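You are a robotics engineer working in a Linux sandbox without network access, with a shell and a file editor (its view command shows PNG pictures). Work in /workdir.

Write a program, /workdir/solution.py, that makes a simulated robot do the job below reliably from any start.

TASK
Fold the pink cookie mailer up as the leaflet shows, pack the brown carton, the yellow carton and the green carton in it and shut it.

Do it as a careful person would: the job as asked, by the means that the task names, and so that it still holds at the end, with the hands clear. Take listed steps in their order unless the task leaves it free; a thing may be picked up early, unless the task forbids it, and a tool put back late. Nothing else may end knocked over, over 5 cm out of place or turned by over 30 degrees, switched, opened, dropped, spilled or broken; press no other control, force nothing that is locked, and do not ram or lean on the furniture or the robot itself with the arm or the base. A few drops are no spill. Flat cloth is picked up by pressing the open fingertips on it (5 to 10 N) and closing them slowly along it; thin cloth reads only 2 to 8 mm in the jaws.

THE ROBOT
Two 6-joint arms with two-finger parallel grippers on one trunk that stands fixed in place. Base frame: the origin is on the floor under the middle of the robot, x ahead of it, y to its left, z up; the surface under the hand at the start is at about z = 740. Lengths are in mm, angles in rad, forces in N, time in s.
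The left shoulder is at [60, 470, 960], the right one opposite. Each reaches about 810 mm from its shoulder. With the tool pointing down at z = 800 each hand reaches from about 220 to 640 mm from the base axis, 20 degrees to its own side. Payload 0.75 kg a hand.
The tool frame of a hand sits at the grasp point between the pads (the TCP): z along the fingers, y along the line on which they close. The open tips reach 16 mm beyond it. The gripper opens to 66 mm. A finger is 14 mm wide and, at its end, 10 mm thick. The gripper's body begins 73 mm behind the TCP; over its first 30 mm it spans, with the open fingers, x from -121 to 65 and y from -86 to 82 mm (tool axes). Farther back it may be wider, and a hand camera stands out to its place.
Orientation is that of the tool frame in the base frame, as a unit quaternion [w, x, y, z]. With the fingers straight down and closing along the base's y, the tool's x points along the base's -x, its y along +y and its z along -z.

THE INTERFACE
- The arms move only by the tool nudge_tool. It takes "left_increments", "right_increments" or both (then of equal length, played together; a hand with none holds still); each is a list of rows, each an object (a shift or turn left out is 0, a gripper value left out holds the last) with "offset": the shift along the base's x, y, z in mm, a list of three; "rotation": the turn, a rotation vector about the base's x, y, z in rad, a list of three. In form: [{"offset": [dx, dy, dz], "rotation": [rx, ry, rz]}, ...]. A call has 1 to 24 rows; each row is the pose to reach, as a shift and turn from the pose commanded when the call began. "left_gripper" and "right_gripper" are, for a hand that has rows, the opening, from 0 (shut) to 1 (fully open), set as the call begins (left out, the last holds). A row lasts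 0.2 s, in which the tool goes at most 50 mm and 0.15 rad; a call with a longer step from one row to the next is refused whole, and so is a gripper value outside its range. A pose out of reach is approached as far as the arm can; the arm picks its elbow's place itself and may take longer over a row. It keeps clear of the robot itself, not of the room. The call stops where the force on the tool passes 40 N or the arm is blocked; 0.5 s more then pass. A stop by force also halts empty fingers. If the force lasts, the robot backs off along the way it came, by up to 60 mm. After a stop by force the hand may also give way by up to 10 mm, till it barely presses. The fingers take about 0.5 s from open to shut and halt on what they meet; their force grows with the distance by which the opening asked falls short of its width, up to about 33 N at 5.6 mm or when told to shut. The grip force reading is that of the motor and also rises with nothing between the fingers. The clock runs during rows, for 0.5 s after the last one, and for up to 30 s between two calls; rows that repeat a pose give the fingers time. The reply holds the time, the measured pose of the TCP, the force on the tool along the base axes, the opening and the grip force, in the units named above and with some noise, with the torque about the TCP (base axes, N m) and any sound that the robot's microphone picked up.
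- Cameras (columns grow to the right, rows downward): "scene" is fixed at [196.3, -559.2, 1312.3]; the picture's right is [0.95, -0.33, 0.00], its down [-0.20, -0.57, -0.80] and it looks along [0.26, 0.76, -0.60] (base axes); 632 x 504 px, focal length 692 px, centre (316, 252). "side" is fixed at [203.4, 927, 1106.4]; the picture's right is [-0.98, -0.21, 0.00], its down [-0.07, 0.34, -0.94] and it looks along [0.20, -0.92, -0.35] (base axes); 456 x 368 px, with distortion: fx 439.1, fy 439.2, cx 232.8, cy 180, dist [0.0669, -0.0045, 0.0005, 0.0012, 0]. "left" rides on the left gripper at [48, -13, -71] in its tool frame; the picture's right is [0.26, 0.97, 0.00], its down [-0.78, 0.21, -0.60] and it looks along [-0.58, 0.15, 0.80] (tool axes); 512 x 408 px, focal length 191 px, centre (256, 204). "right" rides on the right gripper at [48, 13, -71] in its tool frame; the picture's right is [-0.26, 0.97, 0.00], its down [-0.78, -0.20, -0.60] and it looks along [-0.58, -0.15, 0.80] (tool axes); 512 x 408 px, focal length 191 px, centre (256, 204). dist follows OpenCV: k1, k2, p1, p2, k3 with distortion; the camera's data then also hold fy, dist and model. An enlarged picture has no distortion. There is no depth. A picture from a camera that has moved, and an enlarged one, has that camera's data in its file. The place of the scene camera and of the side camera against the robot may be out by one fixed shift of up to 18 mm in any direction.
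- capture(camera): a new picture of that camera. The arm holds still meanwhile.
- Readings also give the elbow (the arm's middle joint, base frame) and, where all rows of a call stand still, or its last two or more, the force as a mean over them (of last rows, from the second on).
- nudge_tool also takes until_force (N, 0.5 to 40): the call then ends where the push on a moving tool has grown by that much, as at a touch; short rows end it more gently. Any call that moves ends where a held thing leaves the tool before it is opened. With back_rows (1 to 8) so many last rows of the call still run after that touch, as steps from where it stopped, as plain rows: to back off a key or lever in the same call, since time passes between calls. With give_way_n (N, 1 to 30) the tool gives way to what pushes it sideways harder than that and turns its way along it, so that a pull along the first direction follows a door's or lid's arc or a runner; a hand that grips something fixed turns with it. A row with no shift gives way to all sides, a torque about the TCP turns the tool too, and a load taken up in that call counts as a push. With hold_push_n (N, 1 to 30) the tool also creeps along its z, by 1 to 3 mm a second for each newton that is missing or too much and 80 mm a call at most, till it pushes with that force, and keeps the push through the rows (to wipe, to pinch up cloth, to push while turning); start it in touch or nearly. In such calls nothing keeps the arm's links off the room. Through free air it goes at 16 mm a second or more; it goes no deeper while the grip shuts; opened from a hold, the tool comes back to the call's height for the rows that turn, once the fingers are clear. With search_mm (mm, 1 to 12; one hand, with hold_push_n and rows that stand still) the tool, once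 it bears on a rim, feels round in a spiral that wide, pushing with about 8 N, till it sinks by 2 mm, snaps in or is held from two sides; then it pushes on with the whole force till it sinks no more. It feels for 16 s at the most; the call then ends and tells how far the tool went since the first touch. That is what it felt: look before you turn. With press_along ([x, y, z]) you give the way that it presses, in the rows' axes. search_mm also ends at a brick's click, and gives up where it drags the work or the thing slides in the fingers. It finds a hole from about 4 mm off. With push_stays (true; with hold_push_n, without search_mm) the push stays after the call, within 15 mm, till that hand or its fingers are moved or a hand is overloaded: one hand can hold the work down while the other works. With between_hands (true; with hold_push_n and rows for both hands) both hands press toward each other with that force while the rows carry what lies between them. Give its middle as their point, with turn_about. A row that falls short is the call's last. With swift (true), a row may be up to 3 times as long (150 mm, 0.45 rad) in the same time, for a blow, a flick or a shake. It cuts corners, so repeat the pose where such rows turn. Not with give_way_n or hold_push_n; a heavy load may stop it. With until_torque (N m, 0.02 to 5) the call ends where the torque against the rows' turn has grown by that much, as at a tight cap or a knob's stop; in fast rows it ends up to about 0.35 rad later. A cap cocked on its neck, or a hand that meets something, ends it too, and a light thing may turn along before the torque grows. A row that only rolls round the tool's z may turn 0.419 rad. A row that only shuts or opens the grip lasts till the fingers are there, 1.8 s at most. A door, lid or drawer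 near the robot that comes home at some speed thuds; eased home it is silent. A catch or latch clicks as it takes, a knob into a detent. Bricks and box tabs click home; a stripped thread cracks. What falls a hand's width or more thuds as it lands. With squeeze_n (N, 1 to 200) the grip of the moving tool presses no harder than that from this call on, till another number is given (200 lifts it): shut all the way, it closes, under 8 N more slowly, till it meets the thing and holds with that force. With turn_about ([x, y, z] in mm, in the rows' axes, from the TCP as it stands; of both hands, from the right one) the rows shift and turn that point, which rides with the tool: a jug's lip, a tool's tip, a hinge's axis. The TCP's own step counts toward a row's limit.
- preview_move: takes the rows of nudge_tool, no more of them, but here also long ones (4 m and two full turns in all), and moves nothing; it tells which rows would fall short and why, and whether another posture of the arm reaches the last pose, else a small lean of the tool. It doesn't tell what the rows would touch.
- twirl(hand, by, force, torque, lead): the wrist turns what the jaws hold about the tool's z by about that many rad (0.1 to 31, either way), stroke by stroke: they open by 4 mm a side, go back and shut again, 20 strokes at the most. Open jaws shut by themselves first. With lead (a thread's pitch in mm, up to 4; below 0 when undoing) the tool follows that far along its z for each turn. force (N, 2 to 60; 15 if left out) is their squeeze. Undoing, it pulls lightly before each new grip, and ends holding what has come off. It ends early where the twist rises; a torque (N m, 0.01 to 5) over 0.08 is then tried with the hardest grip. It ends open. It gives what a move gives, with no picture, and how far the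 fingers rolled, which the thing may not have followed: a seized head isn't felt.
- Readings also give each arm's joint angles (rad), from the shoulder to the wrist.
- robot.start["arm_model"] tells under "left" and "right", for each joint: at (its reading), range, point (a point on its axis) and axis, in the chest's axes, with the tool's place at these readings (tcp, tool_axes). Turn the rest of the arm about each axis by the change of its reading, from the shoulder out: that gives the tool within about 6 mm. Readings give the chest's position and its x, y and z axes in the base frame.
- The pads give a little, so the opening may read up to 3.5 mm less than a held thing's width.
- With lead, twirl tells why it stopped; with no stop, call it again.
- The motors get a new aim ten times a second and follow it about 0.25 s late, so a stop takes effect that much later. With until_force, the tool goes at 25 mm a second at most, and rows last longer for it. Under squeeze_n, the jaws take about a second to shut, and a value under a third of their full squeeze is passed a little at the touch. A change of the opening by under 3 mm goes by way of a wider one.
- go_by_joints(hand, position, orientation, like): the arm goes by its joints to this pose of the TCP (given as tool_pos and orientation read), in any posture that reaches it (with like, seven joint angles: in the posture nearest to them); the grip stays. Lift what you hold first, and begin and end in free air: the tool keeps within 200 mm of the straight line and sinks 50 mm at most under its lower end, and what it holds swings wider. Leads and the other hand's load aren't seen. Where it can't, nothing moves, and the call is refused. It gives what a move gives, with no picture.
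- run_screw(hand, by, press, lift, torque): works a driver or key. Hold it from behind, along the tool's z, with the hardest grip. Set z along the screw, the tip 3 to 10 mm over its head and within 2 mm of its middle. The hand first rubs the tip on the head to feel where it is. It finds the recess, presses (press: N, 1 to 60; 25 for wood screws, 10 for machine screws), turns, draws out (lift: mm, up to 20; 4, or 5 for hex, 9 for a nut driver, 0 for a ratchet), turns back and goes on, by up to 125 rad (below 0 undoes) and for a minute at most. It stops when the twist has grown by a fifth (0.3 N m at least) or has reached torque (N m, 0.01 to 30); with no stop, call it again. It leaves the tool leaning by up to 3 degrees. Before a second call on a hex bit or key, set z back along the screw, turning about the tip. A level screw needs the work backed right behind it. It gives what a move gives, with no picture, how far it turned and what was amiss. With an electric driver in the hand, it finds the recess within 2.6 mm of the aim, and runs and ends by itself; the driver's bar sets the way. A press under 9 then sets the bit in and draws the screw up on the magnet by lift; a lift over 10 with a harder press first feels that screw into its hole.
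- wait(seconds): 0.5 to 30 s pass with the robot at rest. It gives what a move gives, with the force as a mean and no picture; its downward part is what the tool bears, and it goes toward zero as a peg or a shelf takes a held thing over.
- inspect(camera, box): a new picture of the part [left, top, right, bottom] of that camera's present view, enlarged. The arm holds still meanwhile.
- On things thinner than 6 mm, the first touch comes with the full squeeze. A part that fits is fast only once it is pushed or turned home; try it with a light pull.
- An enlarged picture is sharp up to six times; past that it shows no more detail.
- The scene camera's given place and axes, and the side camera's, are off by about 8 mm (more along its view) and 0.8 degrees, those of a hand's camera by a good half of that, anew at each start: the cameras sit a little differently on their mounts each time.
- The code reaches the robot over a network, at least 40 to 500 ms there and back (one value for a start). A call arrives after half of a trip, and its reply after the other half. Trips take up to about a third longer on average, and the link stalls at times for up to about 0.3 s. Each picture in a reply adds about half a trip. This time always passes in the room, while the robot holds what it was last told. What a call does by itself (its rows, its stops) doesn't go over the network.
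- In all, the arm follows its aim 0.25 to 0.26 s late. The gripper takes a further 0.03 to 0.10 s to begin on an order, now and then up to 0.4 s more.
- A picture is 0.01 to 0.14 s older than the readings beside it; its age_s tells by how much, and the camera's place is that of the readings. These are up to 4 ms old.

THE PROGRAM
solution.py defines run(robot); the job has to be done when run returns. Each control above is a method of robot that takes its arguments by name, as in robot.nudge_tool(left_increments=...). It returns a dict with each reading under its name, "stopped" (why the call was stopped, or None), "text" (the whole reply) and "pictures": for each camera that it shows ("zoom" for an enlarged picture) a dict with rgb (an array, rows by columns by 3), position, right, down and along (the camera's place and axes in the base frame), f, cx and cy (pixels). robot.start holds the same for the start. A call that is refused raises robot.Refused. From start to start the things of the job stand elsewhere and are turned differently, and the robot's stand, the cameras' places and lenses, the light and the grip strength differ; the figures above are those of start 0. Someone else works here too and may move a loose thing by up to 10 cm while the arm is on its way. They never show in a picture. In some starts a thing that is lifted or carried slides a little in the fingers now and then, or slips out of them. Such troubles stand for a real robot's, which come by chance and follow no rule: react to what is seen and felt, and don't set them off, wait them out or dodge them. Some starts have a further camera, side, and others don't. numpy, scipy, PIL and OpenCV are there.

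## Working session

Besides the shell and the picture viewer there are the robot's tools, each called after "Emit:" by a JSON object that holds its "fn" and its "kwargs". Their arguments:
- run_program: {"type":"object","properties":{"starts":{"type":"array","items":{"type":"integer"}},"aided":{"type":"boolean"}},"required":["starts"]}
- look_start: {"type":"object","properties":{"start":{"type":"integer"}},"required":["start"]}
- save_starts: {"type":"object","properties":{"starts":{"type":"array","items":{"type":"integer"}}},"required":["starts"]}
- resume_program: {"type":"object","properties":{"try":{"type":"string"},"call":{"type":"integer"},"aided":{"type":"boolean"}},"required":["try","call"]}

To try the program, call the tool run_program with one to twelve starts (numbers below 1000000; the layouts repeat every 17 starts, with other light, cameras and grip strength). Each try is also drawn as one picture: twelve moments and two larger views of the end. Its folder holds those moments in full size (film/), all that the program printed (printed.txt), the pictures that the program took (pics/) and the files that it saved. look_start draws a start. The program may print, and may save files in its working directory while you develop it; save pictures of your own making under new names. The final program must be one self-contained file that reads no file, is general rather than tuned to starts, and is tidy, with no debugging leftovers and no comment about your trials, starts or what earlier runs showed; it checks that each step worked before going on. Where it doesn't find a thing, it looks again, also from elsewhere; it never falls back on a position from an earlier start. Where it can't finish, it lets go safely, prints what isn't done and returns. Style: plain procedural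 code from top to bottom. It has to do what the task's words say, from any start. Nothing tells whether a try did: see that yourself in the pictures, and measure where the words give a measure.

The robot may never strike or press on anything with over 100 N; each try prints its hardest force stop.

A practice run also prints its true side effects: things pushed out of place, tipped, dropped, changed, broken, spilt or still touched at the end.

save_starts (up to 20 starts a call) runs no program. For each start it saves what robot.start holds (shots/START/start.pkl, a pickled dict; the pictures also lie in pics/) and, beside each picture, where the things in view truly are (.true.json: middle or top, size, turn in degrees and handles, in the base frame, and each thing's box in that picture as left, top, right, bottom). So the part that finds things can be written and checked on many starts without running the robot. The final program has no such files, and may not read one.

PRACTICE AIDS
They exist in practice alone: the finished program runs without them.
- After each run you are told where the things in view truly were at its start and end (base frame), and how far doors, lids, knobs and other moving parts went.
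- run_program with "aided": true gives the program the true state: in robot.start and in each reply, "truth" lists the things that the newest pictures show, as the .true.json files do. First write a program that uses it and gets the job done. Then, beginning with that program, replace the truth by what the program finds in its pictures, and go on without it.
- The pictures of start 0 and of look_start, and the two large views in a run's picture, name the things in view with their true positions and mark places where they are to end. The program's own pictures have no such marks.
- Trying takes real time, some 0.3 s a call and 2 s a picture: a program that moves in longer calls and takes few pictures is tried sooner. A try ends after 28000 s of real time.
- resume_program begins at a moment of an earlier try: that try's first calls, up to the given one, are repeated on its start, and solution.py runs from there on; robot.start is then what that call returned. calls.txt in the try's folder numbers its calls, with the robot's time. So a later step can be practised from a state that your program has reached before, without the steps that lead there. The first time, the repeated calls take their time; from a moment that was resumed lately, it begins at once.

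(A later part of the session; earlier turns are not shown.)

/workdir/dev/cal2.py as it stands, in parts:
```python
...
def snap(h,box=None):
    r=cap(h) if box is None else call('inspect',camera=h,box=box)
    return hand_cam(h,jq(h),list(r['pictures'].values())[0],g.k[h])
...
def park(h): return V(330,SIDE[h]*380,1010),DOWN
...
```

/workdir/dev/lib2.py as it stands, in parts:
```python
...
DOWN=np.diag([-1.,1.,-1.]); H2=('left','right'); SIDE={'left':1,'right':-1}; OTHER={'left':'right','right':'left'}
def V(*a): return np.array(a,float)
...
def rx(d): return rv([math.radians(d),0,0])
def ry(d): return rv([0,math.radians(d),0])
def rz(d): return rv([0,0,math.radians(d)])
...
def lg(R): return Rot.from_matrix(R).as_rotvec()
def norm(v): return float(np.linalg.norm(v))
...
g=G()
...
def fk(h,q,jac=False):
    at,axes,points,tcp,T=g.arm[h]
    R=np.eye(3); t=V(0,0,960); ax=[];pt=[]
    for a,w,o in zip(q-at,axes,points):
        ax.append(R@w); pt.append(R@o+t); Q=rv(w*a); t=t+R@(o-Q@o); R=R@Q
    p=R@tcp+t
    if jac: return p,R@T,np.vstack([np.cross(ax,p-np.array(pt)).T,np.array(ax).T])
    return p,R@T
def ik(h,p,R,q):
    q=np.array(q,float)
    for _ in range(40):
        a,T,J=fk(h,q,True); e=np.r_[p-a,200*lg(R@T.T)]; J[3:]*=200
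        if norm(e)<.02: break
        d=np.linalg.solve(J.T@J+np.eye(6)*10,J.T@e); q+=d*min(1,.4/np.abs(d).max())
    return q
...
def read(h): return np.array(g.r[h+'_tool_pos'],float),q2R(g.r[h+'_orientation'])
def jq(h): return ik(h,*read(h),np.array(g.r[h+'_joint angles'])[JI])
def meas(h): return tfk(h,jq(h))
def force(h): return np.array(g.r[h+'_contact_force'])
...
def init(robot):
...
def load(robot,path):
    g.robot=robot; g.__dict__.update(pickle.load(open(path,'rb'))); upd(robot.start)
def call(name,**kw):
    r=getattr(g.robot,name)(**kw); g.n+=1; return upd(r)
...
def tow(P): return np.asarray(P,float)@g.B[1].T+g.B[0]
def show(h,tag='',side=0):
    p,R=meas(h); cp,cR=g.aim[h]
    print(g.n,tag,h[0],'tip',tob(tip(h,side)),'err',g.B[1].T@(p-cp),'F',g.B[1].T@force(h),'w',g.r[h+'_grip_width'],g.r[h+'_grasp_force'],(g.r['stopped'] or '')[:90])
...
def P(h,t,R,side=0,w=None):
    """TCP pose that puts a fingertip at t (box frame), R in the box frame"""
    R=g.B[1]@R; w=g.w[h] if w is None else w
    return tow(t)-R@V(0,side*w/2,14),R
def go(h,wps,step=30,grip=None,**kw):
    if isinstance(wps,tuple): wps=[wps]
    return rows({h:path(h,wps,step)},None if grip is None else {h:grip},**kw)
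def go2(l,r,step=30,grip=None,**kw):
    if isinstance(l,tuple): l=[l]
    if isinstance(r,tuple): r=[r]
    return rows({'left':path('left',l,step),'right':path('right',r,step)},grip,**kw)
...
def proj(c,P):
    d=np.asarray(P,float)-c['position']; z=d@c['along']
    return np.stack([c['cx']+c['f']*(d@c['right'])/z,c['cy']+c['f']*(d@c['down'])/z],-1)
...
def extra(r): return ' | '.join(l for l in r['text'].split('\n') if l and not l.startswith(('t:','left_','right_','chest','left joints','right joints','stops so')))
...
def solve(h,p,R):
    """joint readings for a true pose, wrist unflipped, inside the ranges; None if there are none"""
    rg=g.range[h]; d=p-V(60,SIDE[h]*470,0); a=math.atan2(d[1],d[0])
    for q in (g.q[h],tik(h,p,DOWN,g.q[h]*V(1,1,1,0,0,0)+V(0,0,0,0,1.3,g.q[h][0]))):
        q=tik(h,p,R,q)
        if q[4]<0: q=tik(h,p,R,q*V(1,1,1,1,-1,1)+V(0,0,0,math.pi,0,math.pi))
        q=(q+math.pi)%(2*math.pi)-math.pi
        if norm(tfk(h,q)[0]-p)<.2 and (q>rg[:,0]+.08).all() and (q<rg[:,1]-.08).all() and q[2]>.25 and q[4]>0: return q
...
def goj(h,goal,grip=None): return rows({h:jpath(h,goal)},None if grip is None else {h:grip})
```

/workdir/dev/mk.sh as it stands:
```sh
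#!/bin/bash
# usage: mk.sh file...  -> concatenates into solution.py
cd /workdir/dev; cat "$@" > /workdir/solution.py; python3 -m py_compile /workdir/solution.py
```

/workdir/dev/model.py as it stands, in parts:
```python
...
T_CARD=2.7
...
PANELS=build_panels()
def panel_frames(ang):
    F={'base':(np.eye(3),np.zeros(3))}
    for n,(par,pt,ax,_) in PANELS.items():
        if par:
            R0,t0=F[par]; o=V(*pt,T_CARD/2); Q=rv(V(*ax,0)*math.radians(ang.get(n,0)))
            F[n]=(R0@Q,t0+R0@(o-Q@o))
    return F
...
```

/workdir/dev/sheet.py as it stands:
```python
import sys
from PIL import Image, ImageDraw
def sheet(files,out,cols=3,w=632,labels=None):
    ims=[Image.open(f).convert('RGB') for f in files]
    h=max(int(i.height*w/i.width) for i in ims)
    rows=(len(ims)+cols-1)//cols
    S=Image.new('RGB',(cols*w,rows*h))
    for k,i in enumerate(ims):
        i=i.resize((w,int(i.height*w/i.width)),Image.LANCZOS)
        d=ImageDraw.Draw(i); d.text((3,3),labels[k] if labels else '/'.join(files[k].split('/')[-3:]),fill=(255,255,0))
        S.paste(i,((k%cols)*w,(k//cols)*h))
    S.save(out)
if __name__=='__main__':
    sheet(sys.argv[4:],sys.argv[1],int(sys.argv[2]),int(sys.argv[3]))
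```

```bash
cd /workdir && python3 dev/sheet.py v/a.png 3 500 $(ls runs/026_start12/pics/*zoom.png | tail -7 | head -3); python3 - <<'E'
import json,glob
for f in glob.glob('/workdir/shots/12/pics/*.true.json'):
    for t in json.load(open(f))['things']:
        if 'ear' in t['name'] or 'right' in t['name'] or t['name']=='pink cookie mailer': print({k:v for k,v in t.items() if k!='box'})
    break
E
```

```text
{'name': 'pink cookie mailer', 'centre': [359.0, 110.0, 741.0], 'size': [186.0, 103.0, 3.0], 'yaw': -81.0, 'tilt': 0, 'foot_top_z': [740.0, 743.0]}
{'name': 'pink cookie mailer right inner wall', 'centre': [386.0, -74.0, 741.0], 'handles': [[390.0, -94.0, 741.0]], 'moves': 'turns', 'axis': [-0.99, -0.15, 0.0], 'pivot': [382.0, -46.0, 741.0], 'now': -0.0, 'shut_open': [90.0, 0.0]}
{'name': 'pink cookie mailer right wall top', 'centre': [382.0, -43.0, 741.0], 'moves': 'turns', 'axis': [-0.99, -0.15, 0.0], 'pivot': [381.0, -39.0, 741.0], 'now': -0.0, 'shut_open': [90.0, 0.0]}
{'name': 'pink cookie mailer left front ear', 'centre': [264.0, 210.0, 741.0], 'handles': [[265.0, 227.0, 741.0]], 'moves': 'turns', 'axis': [0.99, 0.15, 0.0], 'pivot': [265.0, 187.0, 741.0], 'now': -0.0, 'shut_open': [90.0, 0.0]}
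{'name': 'pink cookie mailer right outer wall', 'centre': [377.0, -11.0, 741.0], 'moves': 'turns', 'axis': [-0.99, -0.15, 0.0], 'pivot': [373.0, 18.0, 741.0], 'now': -0.0, 'shut_open': [90.0, 0.0]}
{'name': 'pink cookie mailer right front ear', 'centre': [297.0, -12.0, 741.0], 'handles': [[304.0, -29.0, 741.0]], 'moves': 'turns', 'axis': [-0.99, -0.15, 0.0], 'pivot': [292.0, 9.0, 741.0], 'now': -0.0, 'shut_open': [90.0, 0.0]}
```

View /workdir/v/a.png

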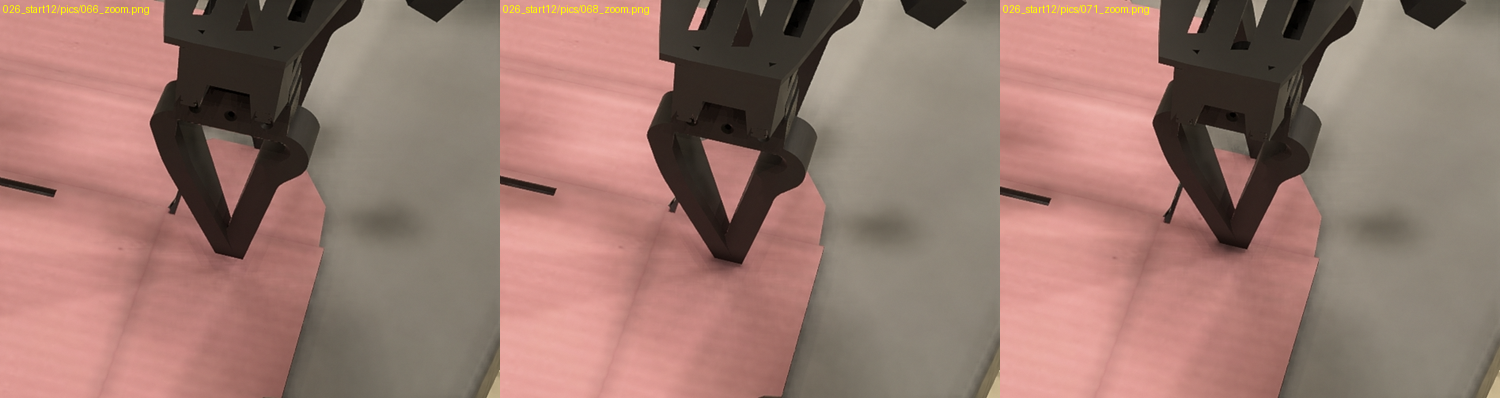

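```bash
cd /workdir/dev && cat >> cal2.py <<'E'
def overlay(c,name,ang={},hands=()):
    im=cv2.resize(c['rgb'],None,fx=2,fy=2,interpolation=cv2.INTER_CUBIC)[...,::-1].copy(); F=panel_frames(ang)
    def poly(X,col):
        X=np.concatenate([np.linspace(a,b,max(2,int(norm(a-b)/3))) for a,b in zip(X,np.roll(X,-1,0))]); ok=(X-c['position'])@c['along']>10
        for q in proj(c,X[ok])*2: cv2.circle(im,(int(np.clip(q[0],-9,9999)),int(np.clip(q[1],-9,9999))),1,col,-1)
    for n,p in PANELS.items(): poly(tow(np.array([V(*a,T_CARD) for a in p[3]])@F[n][0].T+F[n][1]),(0,255,0))
    for h in hands:
        p,R=meas(h); w=g.r[h+'_grip_width']/2
        for s in (1,-1): poly(np.array([V(7,s*w,13.8),V(-7,s*w,13.8),V(-7,s*(w+9.7),13.8),V(7,s*(w+9.7),13.8)])@R.T+p,(0,255,255))
    cv2.imwrite('ov_%s.png'%name,im)
E
cat > e.py <<'E'
def main(robot):
    load(robot,'/workdir/runs/014_start12/state_cal.pkl'); h='left'
    R0=DOWN; U=-75   # tool y = +v
    def op(th,v,z): return P(h,(U,v,z),rx(-th)@R0,-1,66)
    goj(h,op(-4,-146,50))
    go(h,op(-4,-146,14),grip=66); go(h,op(-4,-146,8)); overlay(snap(h,[130,80,380,280]),'a',{},[h]); show(h,'',-1)
    for v in (-146,-150,-154,-158,-164):
        go(h,op(-4,v,10)); go(h,op(-4,v,6)); go(h,op(-4,v,0),free=False); show(h,'',-1); overlay(snap(h,[130,80,380,280]),'b%d'%v,{},[h]); print(g.T['right front ear']['now'])
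        go(h,op(-4,v,14),free=False)
E
./mk.sh lib2.py model.py vis1.py cal2.py e.py
```

```text
(no output)
```

Emit:
{"fn": "resume_program", "kwargs": {"try": "014_start12", "call": 43, "aided": true}}

```text
start 12: the program ran to its end; ended at 154 s after 29 calls; force stops 0; side effects: none; picture: runs/027_start12/film.png
truly, at the start (base frame, mm): pink cookie mailer middle [359.0, 110.0, 741.0], turned -81.0 degrees; brown carton middle [499.0, -126.0, 754.0], turned -180.0 degrees; pink cookie mailer inside top [363.0, 111.0, 743.0], turned -81.0 degrees; yellow carton middle [381.0, -163.0, 754.0], turned 39.0 degrees; green carton middle [273.0, -218.0, 754.0], turned 24.0 degrees; orange star disc middle [368.0, -436.0, 760.0], turned -90.0 degrees; blue clover disc middle [448.0, -436.0, 760.0], turned -90.0 degrees; pink cookie mailer right inner wall middle [386.0, -74.0, 741.0], turned to -0.0 degrees (shut 90.0, open 0.0); wooden disc rest middle [368.0, -436.0, 749.0], turned -90.0 degrees; yellow flower disc middle [288.0, -436.0, 760.0], turned -90.0 degrees; pink cookie mailer right wall top middle [382.0, -43.0, 741.0], turned to -0.0 degrees (shut 90.0, open 0.0); pink cookie mailer front wall middle [279.0, 99.0, 741.0], turned to 0.0 degrees (shut 90.0, open 0.0); red press knob middle [543.0, -436.0, 754.0], turned -90.0 degrees; pink cookie mailer left front ear middle [264.0, 210.0, 741.0], turned to -0.0 degrees (shut 90.0, open 0.0); pink cookie mailer right outer wall middle [377.0, -11.0, 741.0], turned to -0.0 degrees (shut 90.0, open 0.0); pink cookie mailer right front ear middle [297.0, -12.0, 741.0], turned to -0.0 degrees (shut 90.0, open 0.0)
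truly, at the end (base frame, mm): pink cookie mailer middle [362.0, 103.0, 742.0], turned -82.0 degrees; brown carton middle [499.0, -126.0, 754.0], turned -180.0 degrees; pink cookie mailer inside top [366.0, 103.0, 743.0], turned -82.0 degrees; yellow carton middle [381.0, -163.0, 754.0], turned 39.0 degrees; green carton middle [273.0, -218.0, 754.0], turned 24.0 degrees; pink cookie mailer right front ear middle [300.0, -20.0, 742.0], turned to -0.0 degrees (shut 90.0, open 0.0); pink cookie mailer right outer wall middle [380.0, -18.0, 742.0], turned to 0.0 degrees (shut 90.0, open 0.0); pink cookie mailer right wall top middle [384.0, -50.0, 742.0], turned to -0.0 degrees (shut 90.0, open 0.0); pink cookie mailer right inner wall middle [389.0, -82.0, 742.0], turned to -0.0 degrees (shut 90.0, open 0.0); pink cookie mailer front wall middle [282.0, 91.0, 742.0], turned to -0.0 degrees (shut 90.0, open 0.0); pink cookie mailer right back ear middle [456.0, 3.0, 742.0], turned to 0.0 degrees (shut 90.0, open 0.0); pink cookie mailer back wall middle [441.0, 115.0, 741.0], turned to 0.0 degrees (shut 90.0, open 0.0); pink cookie mailer left front ear middle [267.0, 202.0, 742.0], turned to 0.0 degrees (shut 90.0, open 0.0); pink cookie mailer right lid wing middle [535.0, 24.0, 742.0], turned to -0.0 degrees (shut 90.0, open 0.0); pink cookie mailer left outer wall middle [344.0, 224.0, 742.0], turned to 0.0 degrees (shut 90.0, open 0.0); pink cookie mailer lid middle [519.0, 126.0, 742.0], turned to 0.0 degrees (shut 90.0, open 0.0)
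truly, parts that move: pink cookie mailer right inner wall turns from 90 (shut) to 0 (open) degrees: -0 at the start, -0 to -0 on the way, -0 at the end; pink cookie mailer right wall top turns from 90 (shut) to 0 (open) degrees: -0 at the start, -0 to -0 on the way, -0 at the end; pink cookie mailer front wall turns from 90 (shut) to 0 (open) degrees: 0 at the start, -0.1 to 0 on the way, -0 at the end; pink cookie mailer left front ear turns from 90 (shut) to 0 (open) degrees: -0 at the start, -0 to -0 on the way, 0 at the end; pink cookie mailer right outer wall turns from 90 (shut) to 0 (open) degrees: -0 at the start, -0 to -0 on the way, 0 at the end; pink cookie mailer right front ear turns from 90 (shut) to 0 (open) degrees: -0 at the start, -0.4 to -0 on the way, -0 at the end; pink cookie mailer left inner wall turns from 90 (shut) to 0 (open) degrees: -0 at the start, -0 to -0 on the way, -0 at the end; pink cookie mailer left wall top turns from 90 (shut) to 0 (open) degrees: -0 at the start, -0 to -0 on the way, -0 at the end
47  l tip [ -76.7 -140.1    3.9] err [-1.8  5.5 -3.7] F [-3.9  9.3  5.9] w 65.7 0.0 
50  l tip [ -75.  -144.5    3.6] err [0.  1.  3.7] F [-3.2  9.7 13.7] w 65.1 0.0 
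-0.4
55  l tip [ -75.8 -149.6    3.7] err [-0.8  0.1  3.6] F [-1.5  6.3 11.5] w 65.3 0.0 
-0.3
60  l tip [ -76.  -153.3    2. ] err [-0.8  0.3  1.9] F [-2.1  6.   7.2] w 65.2 0.0 
-0.0
65  l tip [ -77.1 -152.1    2. ] err [-1.9  5.   2.3] F [-3.3 11.1 14.2] w 64.5 0.1 
-0.0
70  l tip [ -77.4 -156.     1.7] err [-2.2  6.3  2.3] F [-3.7 14.9 19.2] w 63.3 0.1 
-0.0
```

```bash
cd /workdir && python3 dev/sheet.py v/a.png 2 760 runs/027_start12/ov_a.png runs/027_start12/ov_b-146.png
```

```text
(no output)
```

View /workdir/v/a.png

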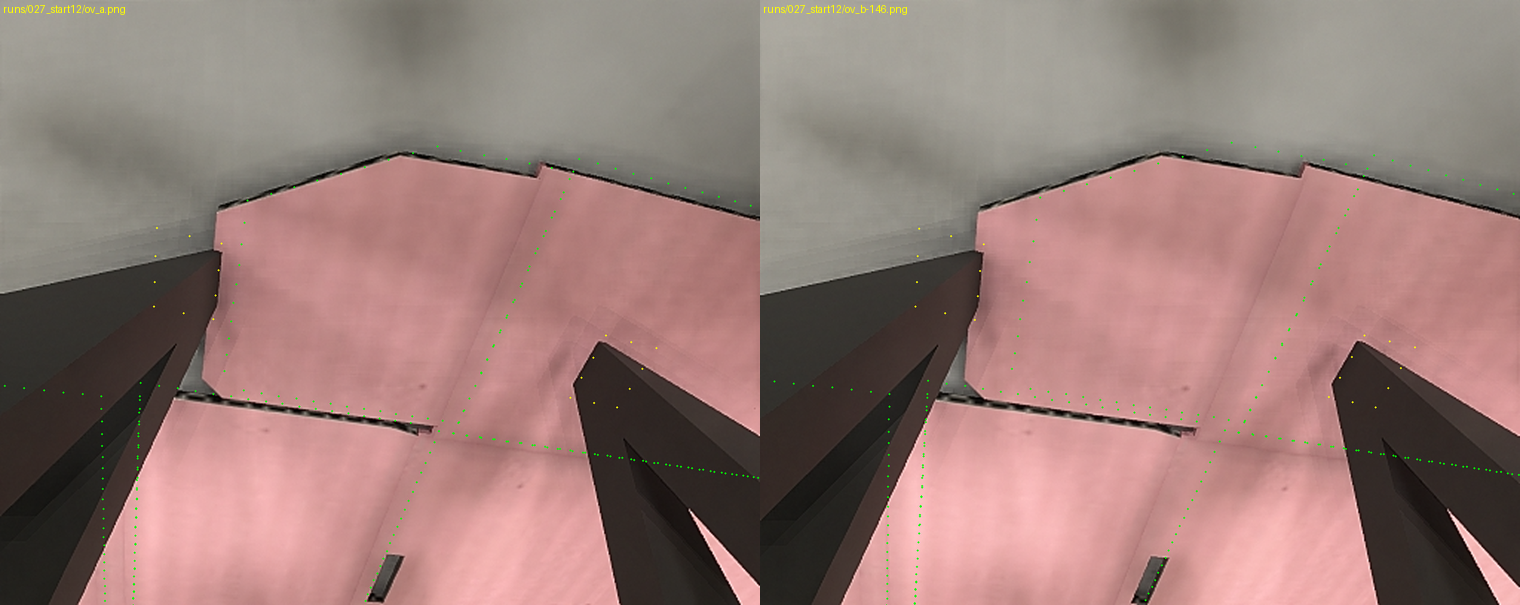

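```bash
cd /workdir/dev && cat > e.py <<'E'
def main(robot):
    init(robot); rng=np.random.default_rng(int(robot.start['left_tool_pos'][0])); log=[]
    go2(park('left'),park('right')); cq={h:ik(h,*g.cmd[h],g.q[h]) for h in H2}
    def raw(tq,n,tag):
        a={}
        for h in H2:
            p0,R0=g.cmd[h]; v=[fk(h,cq[h]+(tq[h]-cq[h])*k/n) for k in range(1,n+1)]
            a[h+'_increments']=[{'offset':(p-p0).tolist(),'rotation':lg(R@R0.T).tolist()} for p,R in v]; g.cmd[h]=v[-1]; cq[h]=tq[h]
        r=call('nudge_tool',**a); x=extra(r)
        if x: print(x[:200])
        log.append((tag,n,dict(cq),{h:jq(h) for h in H2},{h:np.r_[force(h),g.r[h+'_wrist_torque']] for h in H2},x))
    for i in range(16):
        tq={}
        for h in H2:
            s=SIDE[h]
            while True:
                R=rx(-s*rng.uniform(-10,55))@ry(rng.uniform(-35,25))@rz(rng.uniform(-100,100))@DOWN
                p=V(rng.uniform(280,480),s*rng.uniform(110,300),rng.uniform(880,910))
                if i%2==(s>0): p[1]=s*rng.uniform(-70,100)
                else: p[1]=s*rng.uniform(260,340)
                g.q[h]=cq[h]; q=solve(h,p,R)
                if q is not None and q[4]>.3 and q[2]>.5 and abs(q[5])<2.8 and np.abs(q-cq[h]).max()<1.5: break
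            tq[h]=q
        raw(tq,min(24,int(max(np.abs((tq[h]-cq[h])*V(1.6,1.6,1.3,1,1,1)).max() for h in H2)/.07)+2),'far')
        D=rng.choice([-1,1],6)*.03
        raw({h:tq[h]+D for h in H2},6,'slow'); raw({h:tq[h]-D for h in H2},int(rng.choice([1,2,4,8])),'back')
        for k in range(1,8): raw({h:tq[h]-D+D*k*V(.1,.2,.15,.1,.1,.1) for h in H2},1,'step')
        if i%4==0: call('wait',seconds=3); log.append(('wait',0,dict(cq),{h:jq(h) for h in H2},{h:np.r_[force(h),g.r[h+'_wrist_torque']] for h in H2},''))
        pickle.dump((g.arm,log),open('log.pkl','wb'))
E
./mk.sh lib2.py e.py
```

```text
(no output)
```

Emit:
{"fn": "run_program", "kwargs": {"starts": [12,5,14]}}

```text
start 12: the program crashed; ended at 0 s after 0 calls; force stops 0; side effects: none; picture: runs/028_start12/film.png
truly, at the start (base frame, mm): pink cookie mailer middle [359.0, 110.0, 741.0], turned -81.0 degrees; brown carton middle [499.0, -126.0, 754.0], turned -180.0 degrees; pink cookie mailer inside top [363.0, 111.0, 743.0], turned -81.0 degrees; yellow carton middle [381.0, -163.0, 754.0], turned 39.0 degrees; green carton middle [273.0, -218.0, 754.0], turned 24.0 degrees; orange star disc middle [368.0, -436.0, 760.0], turned -90.0 degrees; blue clover disc middle [448.0, -436.0, 760.0], turned -90.0 degrees; pink cookie mailer right inner wall middle [386.0, -74.0, 741.0], turned to -0.0 degrees (shut 90.0, open 0.0); wooden disc rest middle [368.0, -436.0, 749.0], turned -90.0 degrees; yellow flower disc middle [288.0, -436.0, 760.0], turned -90.0 degrees; pink cookie mailer right wall top middle [382.0, -43.0, 741.0], turned to -0.0 degrees (shut 90.0, open 0.0); pink cookie mailer front wall middle [279.0, 99.0, 741.0], turned to 0.0 degrees (shut 90.0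, open 0.0); red press knob middle [543.0, -436.0, 754.0], turned -90.0 degrees; pink cookie mailer left front ear middle [264.0, 210.0, 741.0], turned to -0.0 degrees (shut 90.0, open 0.0); pink cookie mailer right outer wall middle [377.0, -11.0, 741.0], turned to -0.0 degrees (shut 90.0, open 0.0); pink cookie mailer right front ear middle [297.0, -12.0, 741.0], turned to -0.0 degrees (shut 90.0, open 0.0)
truly, at the end (base frame, mm): pink cookie mailer middle [359.0, 110.0, 741.0], turned -81.0 degrees; brown carton middle [499.0, -126.0, 754.0], turned -180.0 degrees; pink cookie mailer inside top [363.0, 111.0, 743.0], turned -81.0 degrees; yellow carton middle [381.0, -163.0, 754.0], turned 39.0 degrees; green carton middle [273.0, -218.0, 754.0], turned 24.0 degrees; orange star disc middle [368.0, -436.0, 760.0], turned -90.0 degrees; blue clover disc middle [448.0, -436.0, 760.0], turned -90.0 degrees; pink cookie mailer right inner wall middle [386.0, -74.0, 741.0], turned to -0.0 degrees (shut 90.0, open 0.0); wooden disc rest middle [368.0, -436.0, 749.0], turned -90.0 degrees; yellow flower disc middle [288.0, -436.0, 760.0], turned -90.0 degrees; pink cookie mailer right wall top middle [382.0, -43.0, 741.0], turned to -0.0 degrees (shut 90.0, open 0.0); pink cookie mailer front wall middle [279.0, 99.0, 741.0], turned to 0.0 degrees (shut 90.0, open 0.0); red press knob middle [543.0, -436.0, 754.0], turned -90.0 degrees; pink cookie mailer left front ear middle [264.0, 210.0, 741.0], turned to -0.0 degrees (shut 90.0, open 0.0); pink cookie mailer right outer wall middle [377.0, -11.0, 741.0], turned to -0.0 degrees (shut 90.0, open 0.0); pink cookie mailer right front ear middle [297.0, -12.0, 741.0], turned to -0.0 degrees (shut 90.0, open 0.0)
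truly, parts that move: pink cookie mailer right inner wall turns from 90 (shut) to 0 (open) degrees: -0 at the start, -0 to -0 on the way, -0 at the end; pink cookie mailer right wall top turns from 90 (shut) to 0 (open) degrees: -0 at the start, -0 to -0 on the way, -0 at the end; pink cookie mailer front wall turns from 90 (shut) to 0 (open) degrees: 0 at the start, 0 to 0 on the way, 0 at the end; pink cookie mailer left front ear turns from 90 (shut) to 0 (open) degrees: -0 at the start, -0 to -0 on the way, -0 at the end; pink cookie mailer right outer wall turns from 90 (shut) to 0 (open) degrees: -0 at the start, -0 to -0 on the way, -0 at the end; pink cookie mailer right front ear turns from 90 (shut) to 0 (open) degrees: -0 at the start, -0 to -0 on the way, -0 at the end
Traceback (most recent call last):
  File "solution.py", line 150, in run
    try: main(robot)
         ~~~~^^^^^^^
  File "solution.py", line 176, in main
    go2(park('left'),park('right')); cq={h:ik(h,*g.cmd[h],g.q[h]) for h in H2}
        ^^^^
NameError: name 'park' is not defined

start 5: the program crashed; ended at 0 s after 0 calls; force stops 0; side effects: none; picture: runs/028_start5/film.png
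truly, at the start (base frame, mm): pink cookie mailer middle [363.0, 147.0, 741.0], turned -102.0 degrees; brown carton middle [431.0, -146.0, 754.0], turned -90.0 degrees; pink cookie mailer inside top [367.0, 147.0, 743.0], turned -102.0 degrees; yellow carton middle [532.0, -99.0, 754.0], turned -154.0 degrees; green carton middle [478.0, -259.0, 754.0], turned -8.0 degrees; pink cookie mailer right outer wall middle [337.0, 28.0, 741.0], turned to -0.0 degrees (shut 90.0, open 0.0); pink cookie mailer front wall middle [285.0, 165.0, 741.0], turned to 0.0 degrees (shut 90.0, open 0.0); pink cookie mailer right front ear middle [262.0, 55.0, 741.0], turned to -0.0 degrees (shut 90.0, open 0.0); pink cookie mailer back wall middle [442.0, 130.0, 741.0], turned to -0.0 degrees (shut 90.0, open 0.0); pink cookie mailer right wall top middle [330.0, -4.0, 741.0], turned to -0.0 degrees (shut 90.0, open 0.0); pink cookie mailer right back ear middle [416.0, 21.0, 741.0], turned to 0.0 degrees (shut 90.0, open 0.0); pink cookie mailer right inner wall middle [323.0, -35.0, 741.0], turned to -0.0 degrees (shut 90.0, open 0.0); pink cookie mailer left outer wall middle [389.0, 267.0, 741.0], turned to -0.0 degrees (shut 90.0, open 0.0); pink cookie mailer left front ear middle [310.0, 274.0, 741.0], turned to -0.0 degrees (shut 90.0, open 0.0); pink cookie mailer lid middle [519.0, 113.0, 741.0], turned to -0.0 degrees (shut 90.0, open 0.0); pink cookie mailer right lid wing middle [497.0, 12.0, 741.0], turned to 0.0 degrees (shut 90.0, open 0.0)
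truly, at the end (base frame, mm): pink cookie mailer middle [363.0, 147.0, 741.0], turned -102.0 degrees; brown carton middle [431.0, -146.0, 754.0], turned -90.0 degrees; pink cookie mailer inside top [367.0, 147.0, 743.0], turned -102.0 degrees; yellow carton middle [532.0, -99.0, 754.0], turned -154.0 degrees; green carton middle [478.0, -259.0, 754.0], turned -8.0 degrees; pink cookie mailer right outer wall middle [337.0, 28.0, 741.0], turned to -0.0 degrees (shut 90.0, open 0.0); pink cookie mailer front wall middle [285.0, 165.0, 741.0], turned to 0.0 degrees (shut 90.0, open 0.0); pink cookie mailer right front ear middle [262.0, 55.0, 741.0], turned to -0.0 degrees (shut 90.0, open 0.0); pink cookie mailer back wall middle [442.0, 130.0, 741.0], turned to -0.0 degrees (shut 90.0, open 0.0); pink cookie mailer right wall top middle [330.0, -4.0, 741.0], turned to -0.0 degrees (shut 90.0, open 0.0); pink cookie mailer right back ear middle [416.0, 21.0, 741.0], turned to 0.0 degrees (shut 90.0, open 0.0); pink cookie mailer right inner wall middle [323.0, -35.0, 741.0], turned to -0.0 degrees (shut 90.0, open 0.0); pink cookie mailer left outer wall middle [389.0, 267.0, 741.0], turned to -0.0 degrees (shut 90.0, open 0.0); pink cookie mailer left front ear middle [310.0, 274.0, 741.0], turned to -0.0 degrees (shut 90.0, open 0.0); pink cookie mailer lid middle [519.0, 113.0, 741.0], turned to -0.0 degrees (shut 90.0, open 0.0); pink cookie mailer right lid wing middle [497.0, 12.0, 741.0], turned to 0.0 degrees (shut 90.0, open 0.0)
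truly, parts that move: pink cookie mailer right outer wall turns from 90 (shut) to 0 (open) degrees: -0 at the start, -0 to -0 on the way, -0 at the end; pink cookie mailer front wall turns from 90 (shut) to 0 (open) degrees: 0 at the start, 0 to 0 on the way, 0 at the end; pink cookie mailer right front ear turns from 90 (shut) to 0 (open) degrees: -0 at the start, -0 to -0 on the way, -0 at the end; pink cookie mailer back wall turns from 90 (shut) to 0 (open) degrees: -0 at the start, -0 to -0 on the way, -0 at the end; pink cookie mailer right wall top turns from 90 (shut) to 0 (open) degrees: -0 at the start, -0 to -0 on the way, -0 at the end; pink cookie mailer right back ear turns from 90 (shut) to 0 (open) degrees: 0 at the start, 0 to 0 on the way, 0 at the end; pink cookie mailer right inner wall turns from 90 (shut) to 0 (open) degrees: -0 at the start, -0 to -0 on the way, -0 at the end; pink cookie mailer left outer wall turns from 90 (shut) to 0 (open) degrees: -0 at the start, -0 to -0 on the way, -0 at the end
Traceback (most recent call last):
  File "solution.py", line 150, in run
    try: main(robot)
         ~~~~^^^^^^^
  File "solution.py", line 176, in main
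    go2(park('left'),park('right')); cq={h:ik(h,*g.cmd[h],g.q[h]) for h in H2}
        ^^^^
NameError: name 'park' is not defined

start 14: the program crashed; ended at 0 s after 0 calls; force stops 0; side effects: none; picture: runs/028_start14/film.png
truly, at the start (base frame, mm): pink cookie mailer middle [331.0, 133.0, 741.0], turned -111.0 degrees; brown carton middle [431.0, -188.0, 754.0], turned -133.0 degrees; pink cookie mailer inside top [335.0, 131.0, 743.0], turned -111.0 degrees; yellow carton middle [548.0, -126.0, 754.0], turned -36.0 degrees; green carton middle [317.0, -140.0, 754.0], turned 71.0 degrees; pink cookie mailer left outer wall middle [374.0, 247.0, 741.0], turned to -0.0 degrees (shut 90.0, open 0.0); pink cookie mailer left back ear middle [445.0, 210.0, 741.0], turned to 0.0 degrees (shut 90.0, open 0.0); pink cookie mailer back wall middle [406.0, 104.0, 741.0], turned to -0.0 degrees (shut 90.0, open 0.0); pink cookie mailer left wall top middle [386.0, 278.0, 741.0], turned to -0.0 degrees (shut 90.0, open 0.0); pink cookie mailer left front ear middle [297.0, 266.0, 741.0], turned to -0.0 degrees (shut 90.0, open 0.0); pink cookie mailer front wall middle [256.0, 161.0, 741.0], turned to 0.0 degrees (shut 90.0, open 0.0); pink cookie mailer left inner wall middle [397.0, 307.0, 741.0], turned to -0.0 degrees (shut 90.0, open 0.0); pink cookie mailer left lid wing middle [517.0, 173.0, 741.0], turned to 0.0 degrees (shut 90.0, open 0.0); pink cookie mailer lid middle [480.0, 76.0, 741.0], turned to -0.0 degrees (shut 90.0, open 0.0); pink cookie mailer right back ear middle [365.0, 0.0, 741.0], turned to 0.0 degrees (shut 90.0, open 0.0); pink cookie mailer right outer wall middle [287.0, 18.0, 741.0], turned to -0.0 degrees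 (shut 90.0, open 0.0)
truly, at the end (base frame, mm): pink cookie mailer middle [331.0, 133.0, 741.0], turned -111.0 degrees; brown carton middle [431.0, -188.0, 754.0], turned -133.0 degrees; pink cookie mailer inside top [335.0, 131.0, 743.0], turned -111.0 degrees; yellow carton middle [548.0, -126.0, 754.0], turned -36.0 degrees; green carton middle [317.0, -140.0, 754.0], turned 71.0 degrees; pink cookie mailer left outer wall middle [374.0, 247.0, 741.0], turned to -0.0 degrees (shut 90.0, open 0.0); pink cookie mailer left back ear middle [445.0, 210.0, 741.0], turned to 0.0 degrees (shut 90.0, open 0.0); pink cookie mailer back wall middle [406.0, 104.0, 741.0], turned to -0.0 degrees (shut 90.0, open 0.0); pink cookie mailer left wall top middle [386.0, 278.0, 741.0], turned to -0.0 degrees (shut 90.0, open 0.0); pink cookie mailer left front ear middle [297.0, 266.0, 741.0], turned to -0.0 degrees (shut 90.0, open 0.0); pink cookie mailer front wall middle [256.0, 161.0, 741.0], turned to 0.0 degrees (shut 90.0, open 0.0); pink cookie mailer left inner wall middle [397.0, 307.0, 741.0], turned to -0.0 degrees (shut 90.0, open 0.0); pink cookie mailer left lid wing middle [517.0, 173.0, 741.0], turned to 0.0 degrees (shut 90.0, open 0.0); pink cookie mailer lid middle [480.0, 76.0, 741.0], turned to -0.0 degrees (shut 90.0, open 0.0); pink cookie mailer right back ear middle [365.0, 0.0, 741.0], turned to 0.0 degrees (shut 90.0, open 0.0); pink cookie mailer right outer wall middle [287.0, 18.0, 741.0], turned to -0.0 degrees (shut 90.0, open 0.0)
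truly, parts that move: pink cookie mailer left outer wall turns from 90 (shut) to 0 (open) degrees: -0 at the start, -0 to -0 on the way, -0 at the end; pink cookie mailer left back ear turns from 90 (shut) to 0 (open) degrees: 0 at the start, 0 to 0 on the way, 0 at the end; pink cookie mailer back wall turns from 90 (shut) to 0 (open) degrees: -0 at the start, -0 to -0 on the way, -0 at the end; pink cookie mailer left wall top turns from 90 (shut) to 0 (open) degrees: -0 at the start, -0 to -0 on the way, -0 at the end; pink cookie mailer left front ear turns from 90 (shut) to 0 (open) degrees: -0 at the start, -0 to -0 on the way, -0 at the end; pink cookie mailer front wall turns from 90 (shut) to 0 (open) degrees: 0 at the start, 0 to 0 on the way, 0 at the end; pink cookie mailer left inner wall turns from 90 (shut) to 0 (open) degrees: -0 at the start, -0 to -0 on the way, -0 at the end; pink cookie mailer left lid wing turns from 90 (shut) to 0 (open) degrees: 0 at the start, 0 to 0 on the way, 0 at the end
Traceback (most recent call last):
  File "solution.py", line 150, in run
    try: main(robot)
         ~~~~^^^^^^^
  File "solution.py", line 176, in main
    go2(park('left'),park('right')); cq={h:ik(h,*g.cmd[h],g.q[h]) for h in H2}
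        ^^^^
NameError: name 'park' is not defined
```

```bash
cd /workdir/dev && cat > chk.py <<'E'
import dis,builtins,types,sys
src=open('/workdir/solution.py').read(); code=compile(src,'solution.py','exec'); ns={}; exec(code,ns)
def walk(c):
    for i in dis.get_instructions(c):
        if i.opname=='LOAD_GLOBAL' and i.argval not in ns and not hasattr(builtins,i.argval): print('UNDEFINED',i.argval,'in',c.co_name)
    for k in c.co_consts:
        if isinstance(k,types.CodeType): walk(k)
walk(code)
E
cat > mk.sh <<'E'
#!/bin/bash
cd /workdir/dev; cat "$@" > /workdir/solution.py; python3 chk.py
E
./mk.sh lib2.py model.py vis1.py cal2.py e.py
```

```text
(no output)
```

Emit:
{"fn": "run_program", "kwargs": {"starts": [12,14]}}

```text
start 12: the program crashed; ended at 49 s after 25 calls; force stops 0; side effects: none; picture: runs/029_start12/film.png
truly, at the start (base frame, mm): pink cookie mailer middle [359.0, 110.0, 741.0], turned -81.0 degrees; brown carton middle [499.0, -126.0, 754.0], turned -180.0 degrees; pink cookie mailer inside top [363.0, 111.0, 743.0], turned -81.0 degrees; yellow carton middle [381.0, -163.0, 754.0], turned 39.0 degrees; green carton middle [273.0, -218.0, 754.0], turned 24.0 degrees; orange star disc middle [368.0, -436.0, 760.0], turned -90.0 degrees; blue clover disc middle [448.0, -436.0, 760.0], turned -90.0 degrees; pink cookie mailer right inner wall middle [386.0, -74.0, 741.0], turned to -0.0 degrees (shut 90.0, open 0.0); wooden disc rest middle [368.0, -436.0, 749.0], turned -90.0 degrees; yellow flower disc middle [288.0, -436.0, 760.0], turned -90.0 degrees; pink cookie mailer right wall top middle [382.0, -43.0, 741.0], turned to -0.0 degrees (shut 90.0, open 0.0); pink cookie mailer front wall middle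 [279.0, 99.0, 741.0], turned to 0.0 degrees (shut 90.0, open 0.0); red press knob middle [543.0, -436.0, 754.0], turned -90.0 degrees; pink cookie mailer left front ear middle [264.0, 210.0, 741.0], turned to -0.0 degrees (shut 90.0, open 0.0); pink cookie mailer right outer wall middle [377.0, -11.0, 741.0], turned to -0.0 degrees (shut 90.0, open 0.0); pink cookie mailer right front ear middle [297.0, -12.0, 741.0], turned to -0.0 degrees (shut 90.0, open 0.0)
truly, at the end (base frame, mm): pink cookie mailer middle [359.0, 110.0, 741.0], turned -81.0 degrees; brown carton middle [499.0, -126.0, 754.0], turned -180.0 degrees; pink cookie mailer inside top [363.0, 111.0, 743.0], turned -81.0 degrees; yellow carton middle [381.0, -163.0, 754.0], turned 39.0 degrees; green carton middle [273.0, -218.0, 754.0], turned 24.0 degrees; pink cookie mailer right front ear middle [297.0, -12.0, 741.0], turned to -0.0 degrees (shut 90.0, open 0.0); pink cookie mailer left inner wall middle [331.0, 295.0, 741.0], turned to -0.0 degrees (shut 90.0, open 0.0); pink cookie mailer left back ear middle [420.0, 233.0, 741.0], turned to 0.0 degrees (shut 90.0, open 0.0); pink cookie mailer left wall top middle [336.0, 264.0, 741.0], turned to -0.0 degrees (shut 90.0, open 0.0); pink cookie mailer right outer wall middle [377.0, -11.0, 741.0], turned to -0.0 degrees (shut 90.0, open 0.0); pink cookie mailer right wall top middle [382.0, -43.0, 741.0], turned to -0.0 degrees (shut 90.0, open 0.0); pink cookie mailer left outer wall middle [340.0, 232.0, 741.0], turned to -0.0 degrees (shut 90.0, open 0.0); pink cookie mailer front wall middle [279.0, 99.0, 741.0], turned to 0.0 degrees (shut 90.0, open 0.0); pink cookie mailer left lid wing middle [501.0, 236.0, 741.0], turned to 0.0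 degrees (shut 90.0, open 0.0); pink cookie mailer right inner wall middle [386.0, -74.0, 741.0], turned to -0.0 degrees (shut 90.0, open 0.0); pink cookie mailer right back ear middle [454.0, 11.0, 741.0], turned to 0.0 degrees (shut 90.0, open 0.0)
truly, parts that move: pink cookie mailer right inner wall turns from 90 (shut) to 0 (open) degrees: -0 at the start, -0 to -0 on the way, -0 at the end; pink cookie mailer right wall top turns from 90 (shut) to 0 (open) degrees: -0 at the start, -0 to -0 on the way, -0 at the end; pink cookie mailer front wall turns from 90 (shut) to 0 (open) degrees: 0 at the start, 0 to 0 on the way, 0 at the end; pink cookie mailer left front ear turns from 90 (shut) to 0 (open) degrees: -0 at the start, -0 to -0 on the way, -0 at the end; pink cookie mailer right outer wall turns from 90 (shut) to 0 (open) degrees: -0 at the start, -0 to -0 on the way, -0 at the end; pink cookie mailer right front ear turns from 90 (shut) to 0 (open) degrees: -0 at the start, -0 to -0 on the way, -0 at the end; pink cookie mailer left inner wall turns from 90 (shut) to 0 (open) degrees: -0 at the start, -0 to -0 on the way, -0 at the end; pink cookie mailer left wall top turns from 90 (shut) to 0 (open) degrees: -0 at the start, -0 to -0 on the way, -0 at the end
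Traceback (most recent call last):
  File "solution.py", line 150, in run
    try: main(robot)
         ~~~~^^^^^^^
  File "solution.py", line 381, in main
    raw({h:tq[h]+D for h in H2},6,'slow'); raw({h:tq[h]-D for h in H2},int(rng.choice([1,2,4,8])),'back')
                                           ~~~^^^^^^^^^^^^^^^^^^^^^^^^^^^^^^^^^^^^^^^^^^^^^^^^^^^^^^^^^^^
  File "solution.py", line 364, in raw
    r=call('nudge_tool',**a); x=extra(r)
  File "solution.py", line 64, in call
    r=getattr(g.robot,name)(**kw); g.n+=1; return upd(r)
Refused: row 1 steps farther than a row can; nothing moved

start 14: the program crashed; ended at 43 s after 25 calls; force stops 0; side effects: none; picture: runs/029_start14/film.png
truly, at the start (base frame, mm): pink cookie mailer middle [331.0, 133.0, 741.0], turned -111.0 degrees; brown carton middle [431.0, -188.0, 754.0], turned -133.0 degrees; pink cookie mailer inside top [335.0, 131.0, 743.0], turned -111.0 degrees; yellow carton middle [548.0, -126.0, 754.0], turned -36.0 degrees; green carton middle [317.0, -140.0, 754.0], turned 71.0 degrees; pink cookie mailer left outer wall middle [374.0, 247.0, 741.0], turned to -0.0 degrees (shut 90.0, open 0.0); pink cookie mailer left back ear middle [445.0, 210.0, 741.0], turned to 0.0 degrees (shut 90.0, open 0.0); pink cookie mailer back wall middle [406.0, 104.0, 741.0], turned to -0.0 degrees (shut 90.0, open 0.0); pink cookie mailer left wall top middle [386.0, 278.0, 741.0], turned to -0.0 degrees (shut 90.0, open 0.0); pink cookie mailer left front ear middle [297.0, 266.0, 741.0], turned to -0.0 degrees (shut 90.0, open 0.0); pink cookie mailer front wall middle [256.0, 161.0, 741.0], turned to 0.0 degrees (shut 90.0, open 0.0); pink cookie mailer left inner wall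 middle [397.0, 307.0, 741.0], turned to -0.0 degrees (shut 90.0, open 0.0); pink cookie mailer left lid wing middle [517.0, 173.0, 741.0], turned to 0.0 degrees (shut 90.0, open 0.0); pink cookie mailer lid middle [480.0, 76.0, 741.0], turned to -0.0 degrees (shut 90.0, open 0.0); pink cookie mailer right back ear middle [365.0, 0.0, 741.0], turned to 0.0 degrees (shut 90.0, open 0.0); pink cookie mailer right outer wall middle [287.0, 18.0, 741.0], turned to -0.0 degrees (shut 90.0, open 0.0)
truly, at the end (base frame, mm): pink cookie mailer middle [331.0, 133.0, 741.0], turned -111.0 degrees; brown carton middle [431.0, -188.0, 754.0], turned -133.0 degrees; pink cookie mailer inside top [335.0, 131.0, 743.0], turned -111.0 degrees; yellow carton middle [548.0, -126.0, 754.0], turned -36.0 degrees; green carton middle [317.0, -140.0, 754.0], turned 71.0 degrees; pink cookie mailer left inner wall middle [397.0, 307.0, 741.0], turned to -0.0 degrees (shut 90.0, open 0.0); pink cookie mailer right back ear middle [365.0, 0.0, 741.0], turned to 0.0 degrees (shut 90.0, open 0.0); pink cookie mailer left wall top middle [386.0, 278.0, 741.0], turned to -0.0 degrees (shut 90.0, open 0.0); pink cookie mailer right inner wall middle [265.0, -41.0, 741.0], turned to -0.0 degrees (shut 90.0, open 0.0); pink cookie mailer right wall top middle [276.0, -12.0, 741.0], turned to -0.0 degrees (shut 90.0, open 0.0); pink cookie mailer left outer wall middle [374.0, 247.0, 741.0], turned to -0.0 degrees (shut 90.0, open 0.0); pink cookie mailer right lid wing middle [444.0, -20.0, 741.0], turned to 0.0 degrees (shut 90.0, open 0.0); pink cookie mailer right outer wall middle [287.0, 18.0, 741.0], turned to -0.0 degrees (shut 90.0, open 0.0); pink cookie mailer left back ear middle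 [445.0, 210.0, 741.0], turned to 0.0 degrees (shut 90.0, open 0.0); pink cookie mailer left front ear middle [297.0, 266.0, 741.0], turned to -0.0 degrees (shut 90.0, open 0.0); pink cookie mailer left lid wing middle [517.0, 173.0, 741.0], turned to 0.0 degrees (shut 90.0, open 0.0)
truly, parts that move: pink cookie mailer left outer wall turns from 90 (shut) to 0 (open) degrees: -0 at the start, -0 to -0 on the way, -0 at the end; pink cookie mailer left back ear turns from 90 (shut) to 0 (open) degrees: 0 at the start, 0 to 0 on the way, 0 at the end; pink cookie mailer back wall turns from 90 (shut) to 0 (open) degrees: -0 at the start, -0 to -0 on the way, -0 at the end; pink cookie mailer left wall top turns from 90 (shut) to 0 (open) degrees: -0 at the start, -0 to -0 on the way, -0 at the end; pink cookie mailer left front ear turns from 90 (shut) to 0 (open) degrees: -0 at the start, -0 to -0 on the way, -0 at the end; pink cookie mailer front wall turns from 90 (shut) to 0 (open) degrees: 0 at the start, 0 to 0 on the way, 0 at the end; pink cookie mailer left inner wall turns from 90 (shut) to 0 (open) degrees: -0 at the start, -0 to -0 on the way, -0 at the end; pink cookie mailer left lid wing turns from 90 (shut) to 0 (open) degrees: 0 at the start, 0 to 0 on the way, 0 at the end
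Traceback (most recent call last):
  File "solution.py", line 150, in run
    try: main(robot)
         ~~~~^^^^^^^
  File "solution.py", line 381, in main
    raw({h:tq[h]+D for h in H2},6,'slow'); raw({h:tq[h]-D for h in H2},int(rng.choice([1,2,4,8])),'back')
                                           ~~~^^^^^^^^^^^^^^^^^^^^^^^^^^^^^^^^^^^^^^^^^^^^^^^^^^^^^^^^^^^
  File "solution.py", line 364, in raw
    r=call('nudge_tool',**a); x=extra(r)
  File "solution.py", line 64, in call
    r=getattr(g.robot,name)(**kw); g.n+=1; return upd(r)
Refused: row 1 steps farther than a row can; nothing moved
```

```bash
cd /workdir/dev && sed -i 's/rng.choice(\[1,2,4,8\])/rng.choice([3,4,8])/; s#/.07)+2)#/.06)+2)#; s/np.abs(q-cq\[h\]).max()<1.5/np.abs(q-cq[h]).max()<1.3/' e.py && ./mk.sh lib2.py model.py vis1.py cal2.py e.py
```

```text
(no output)
```

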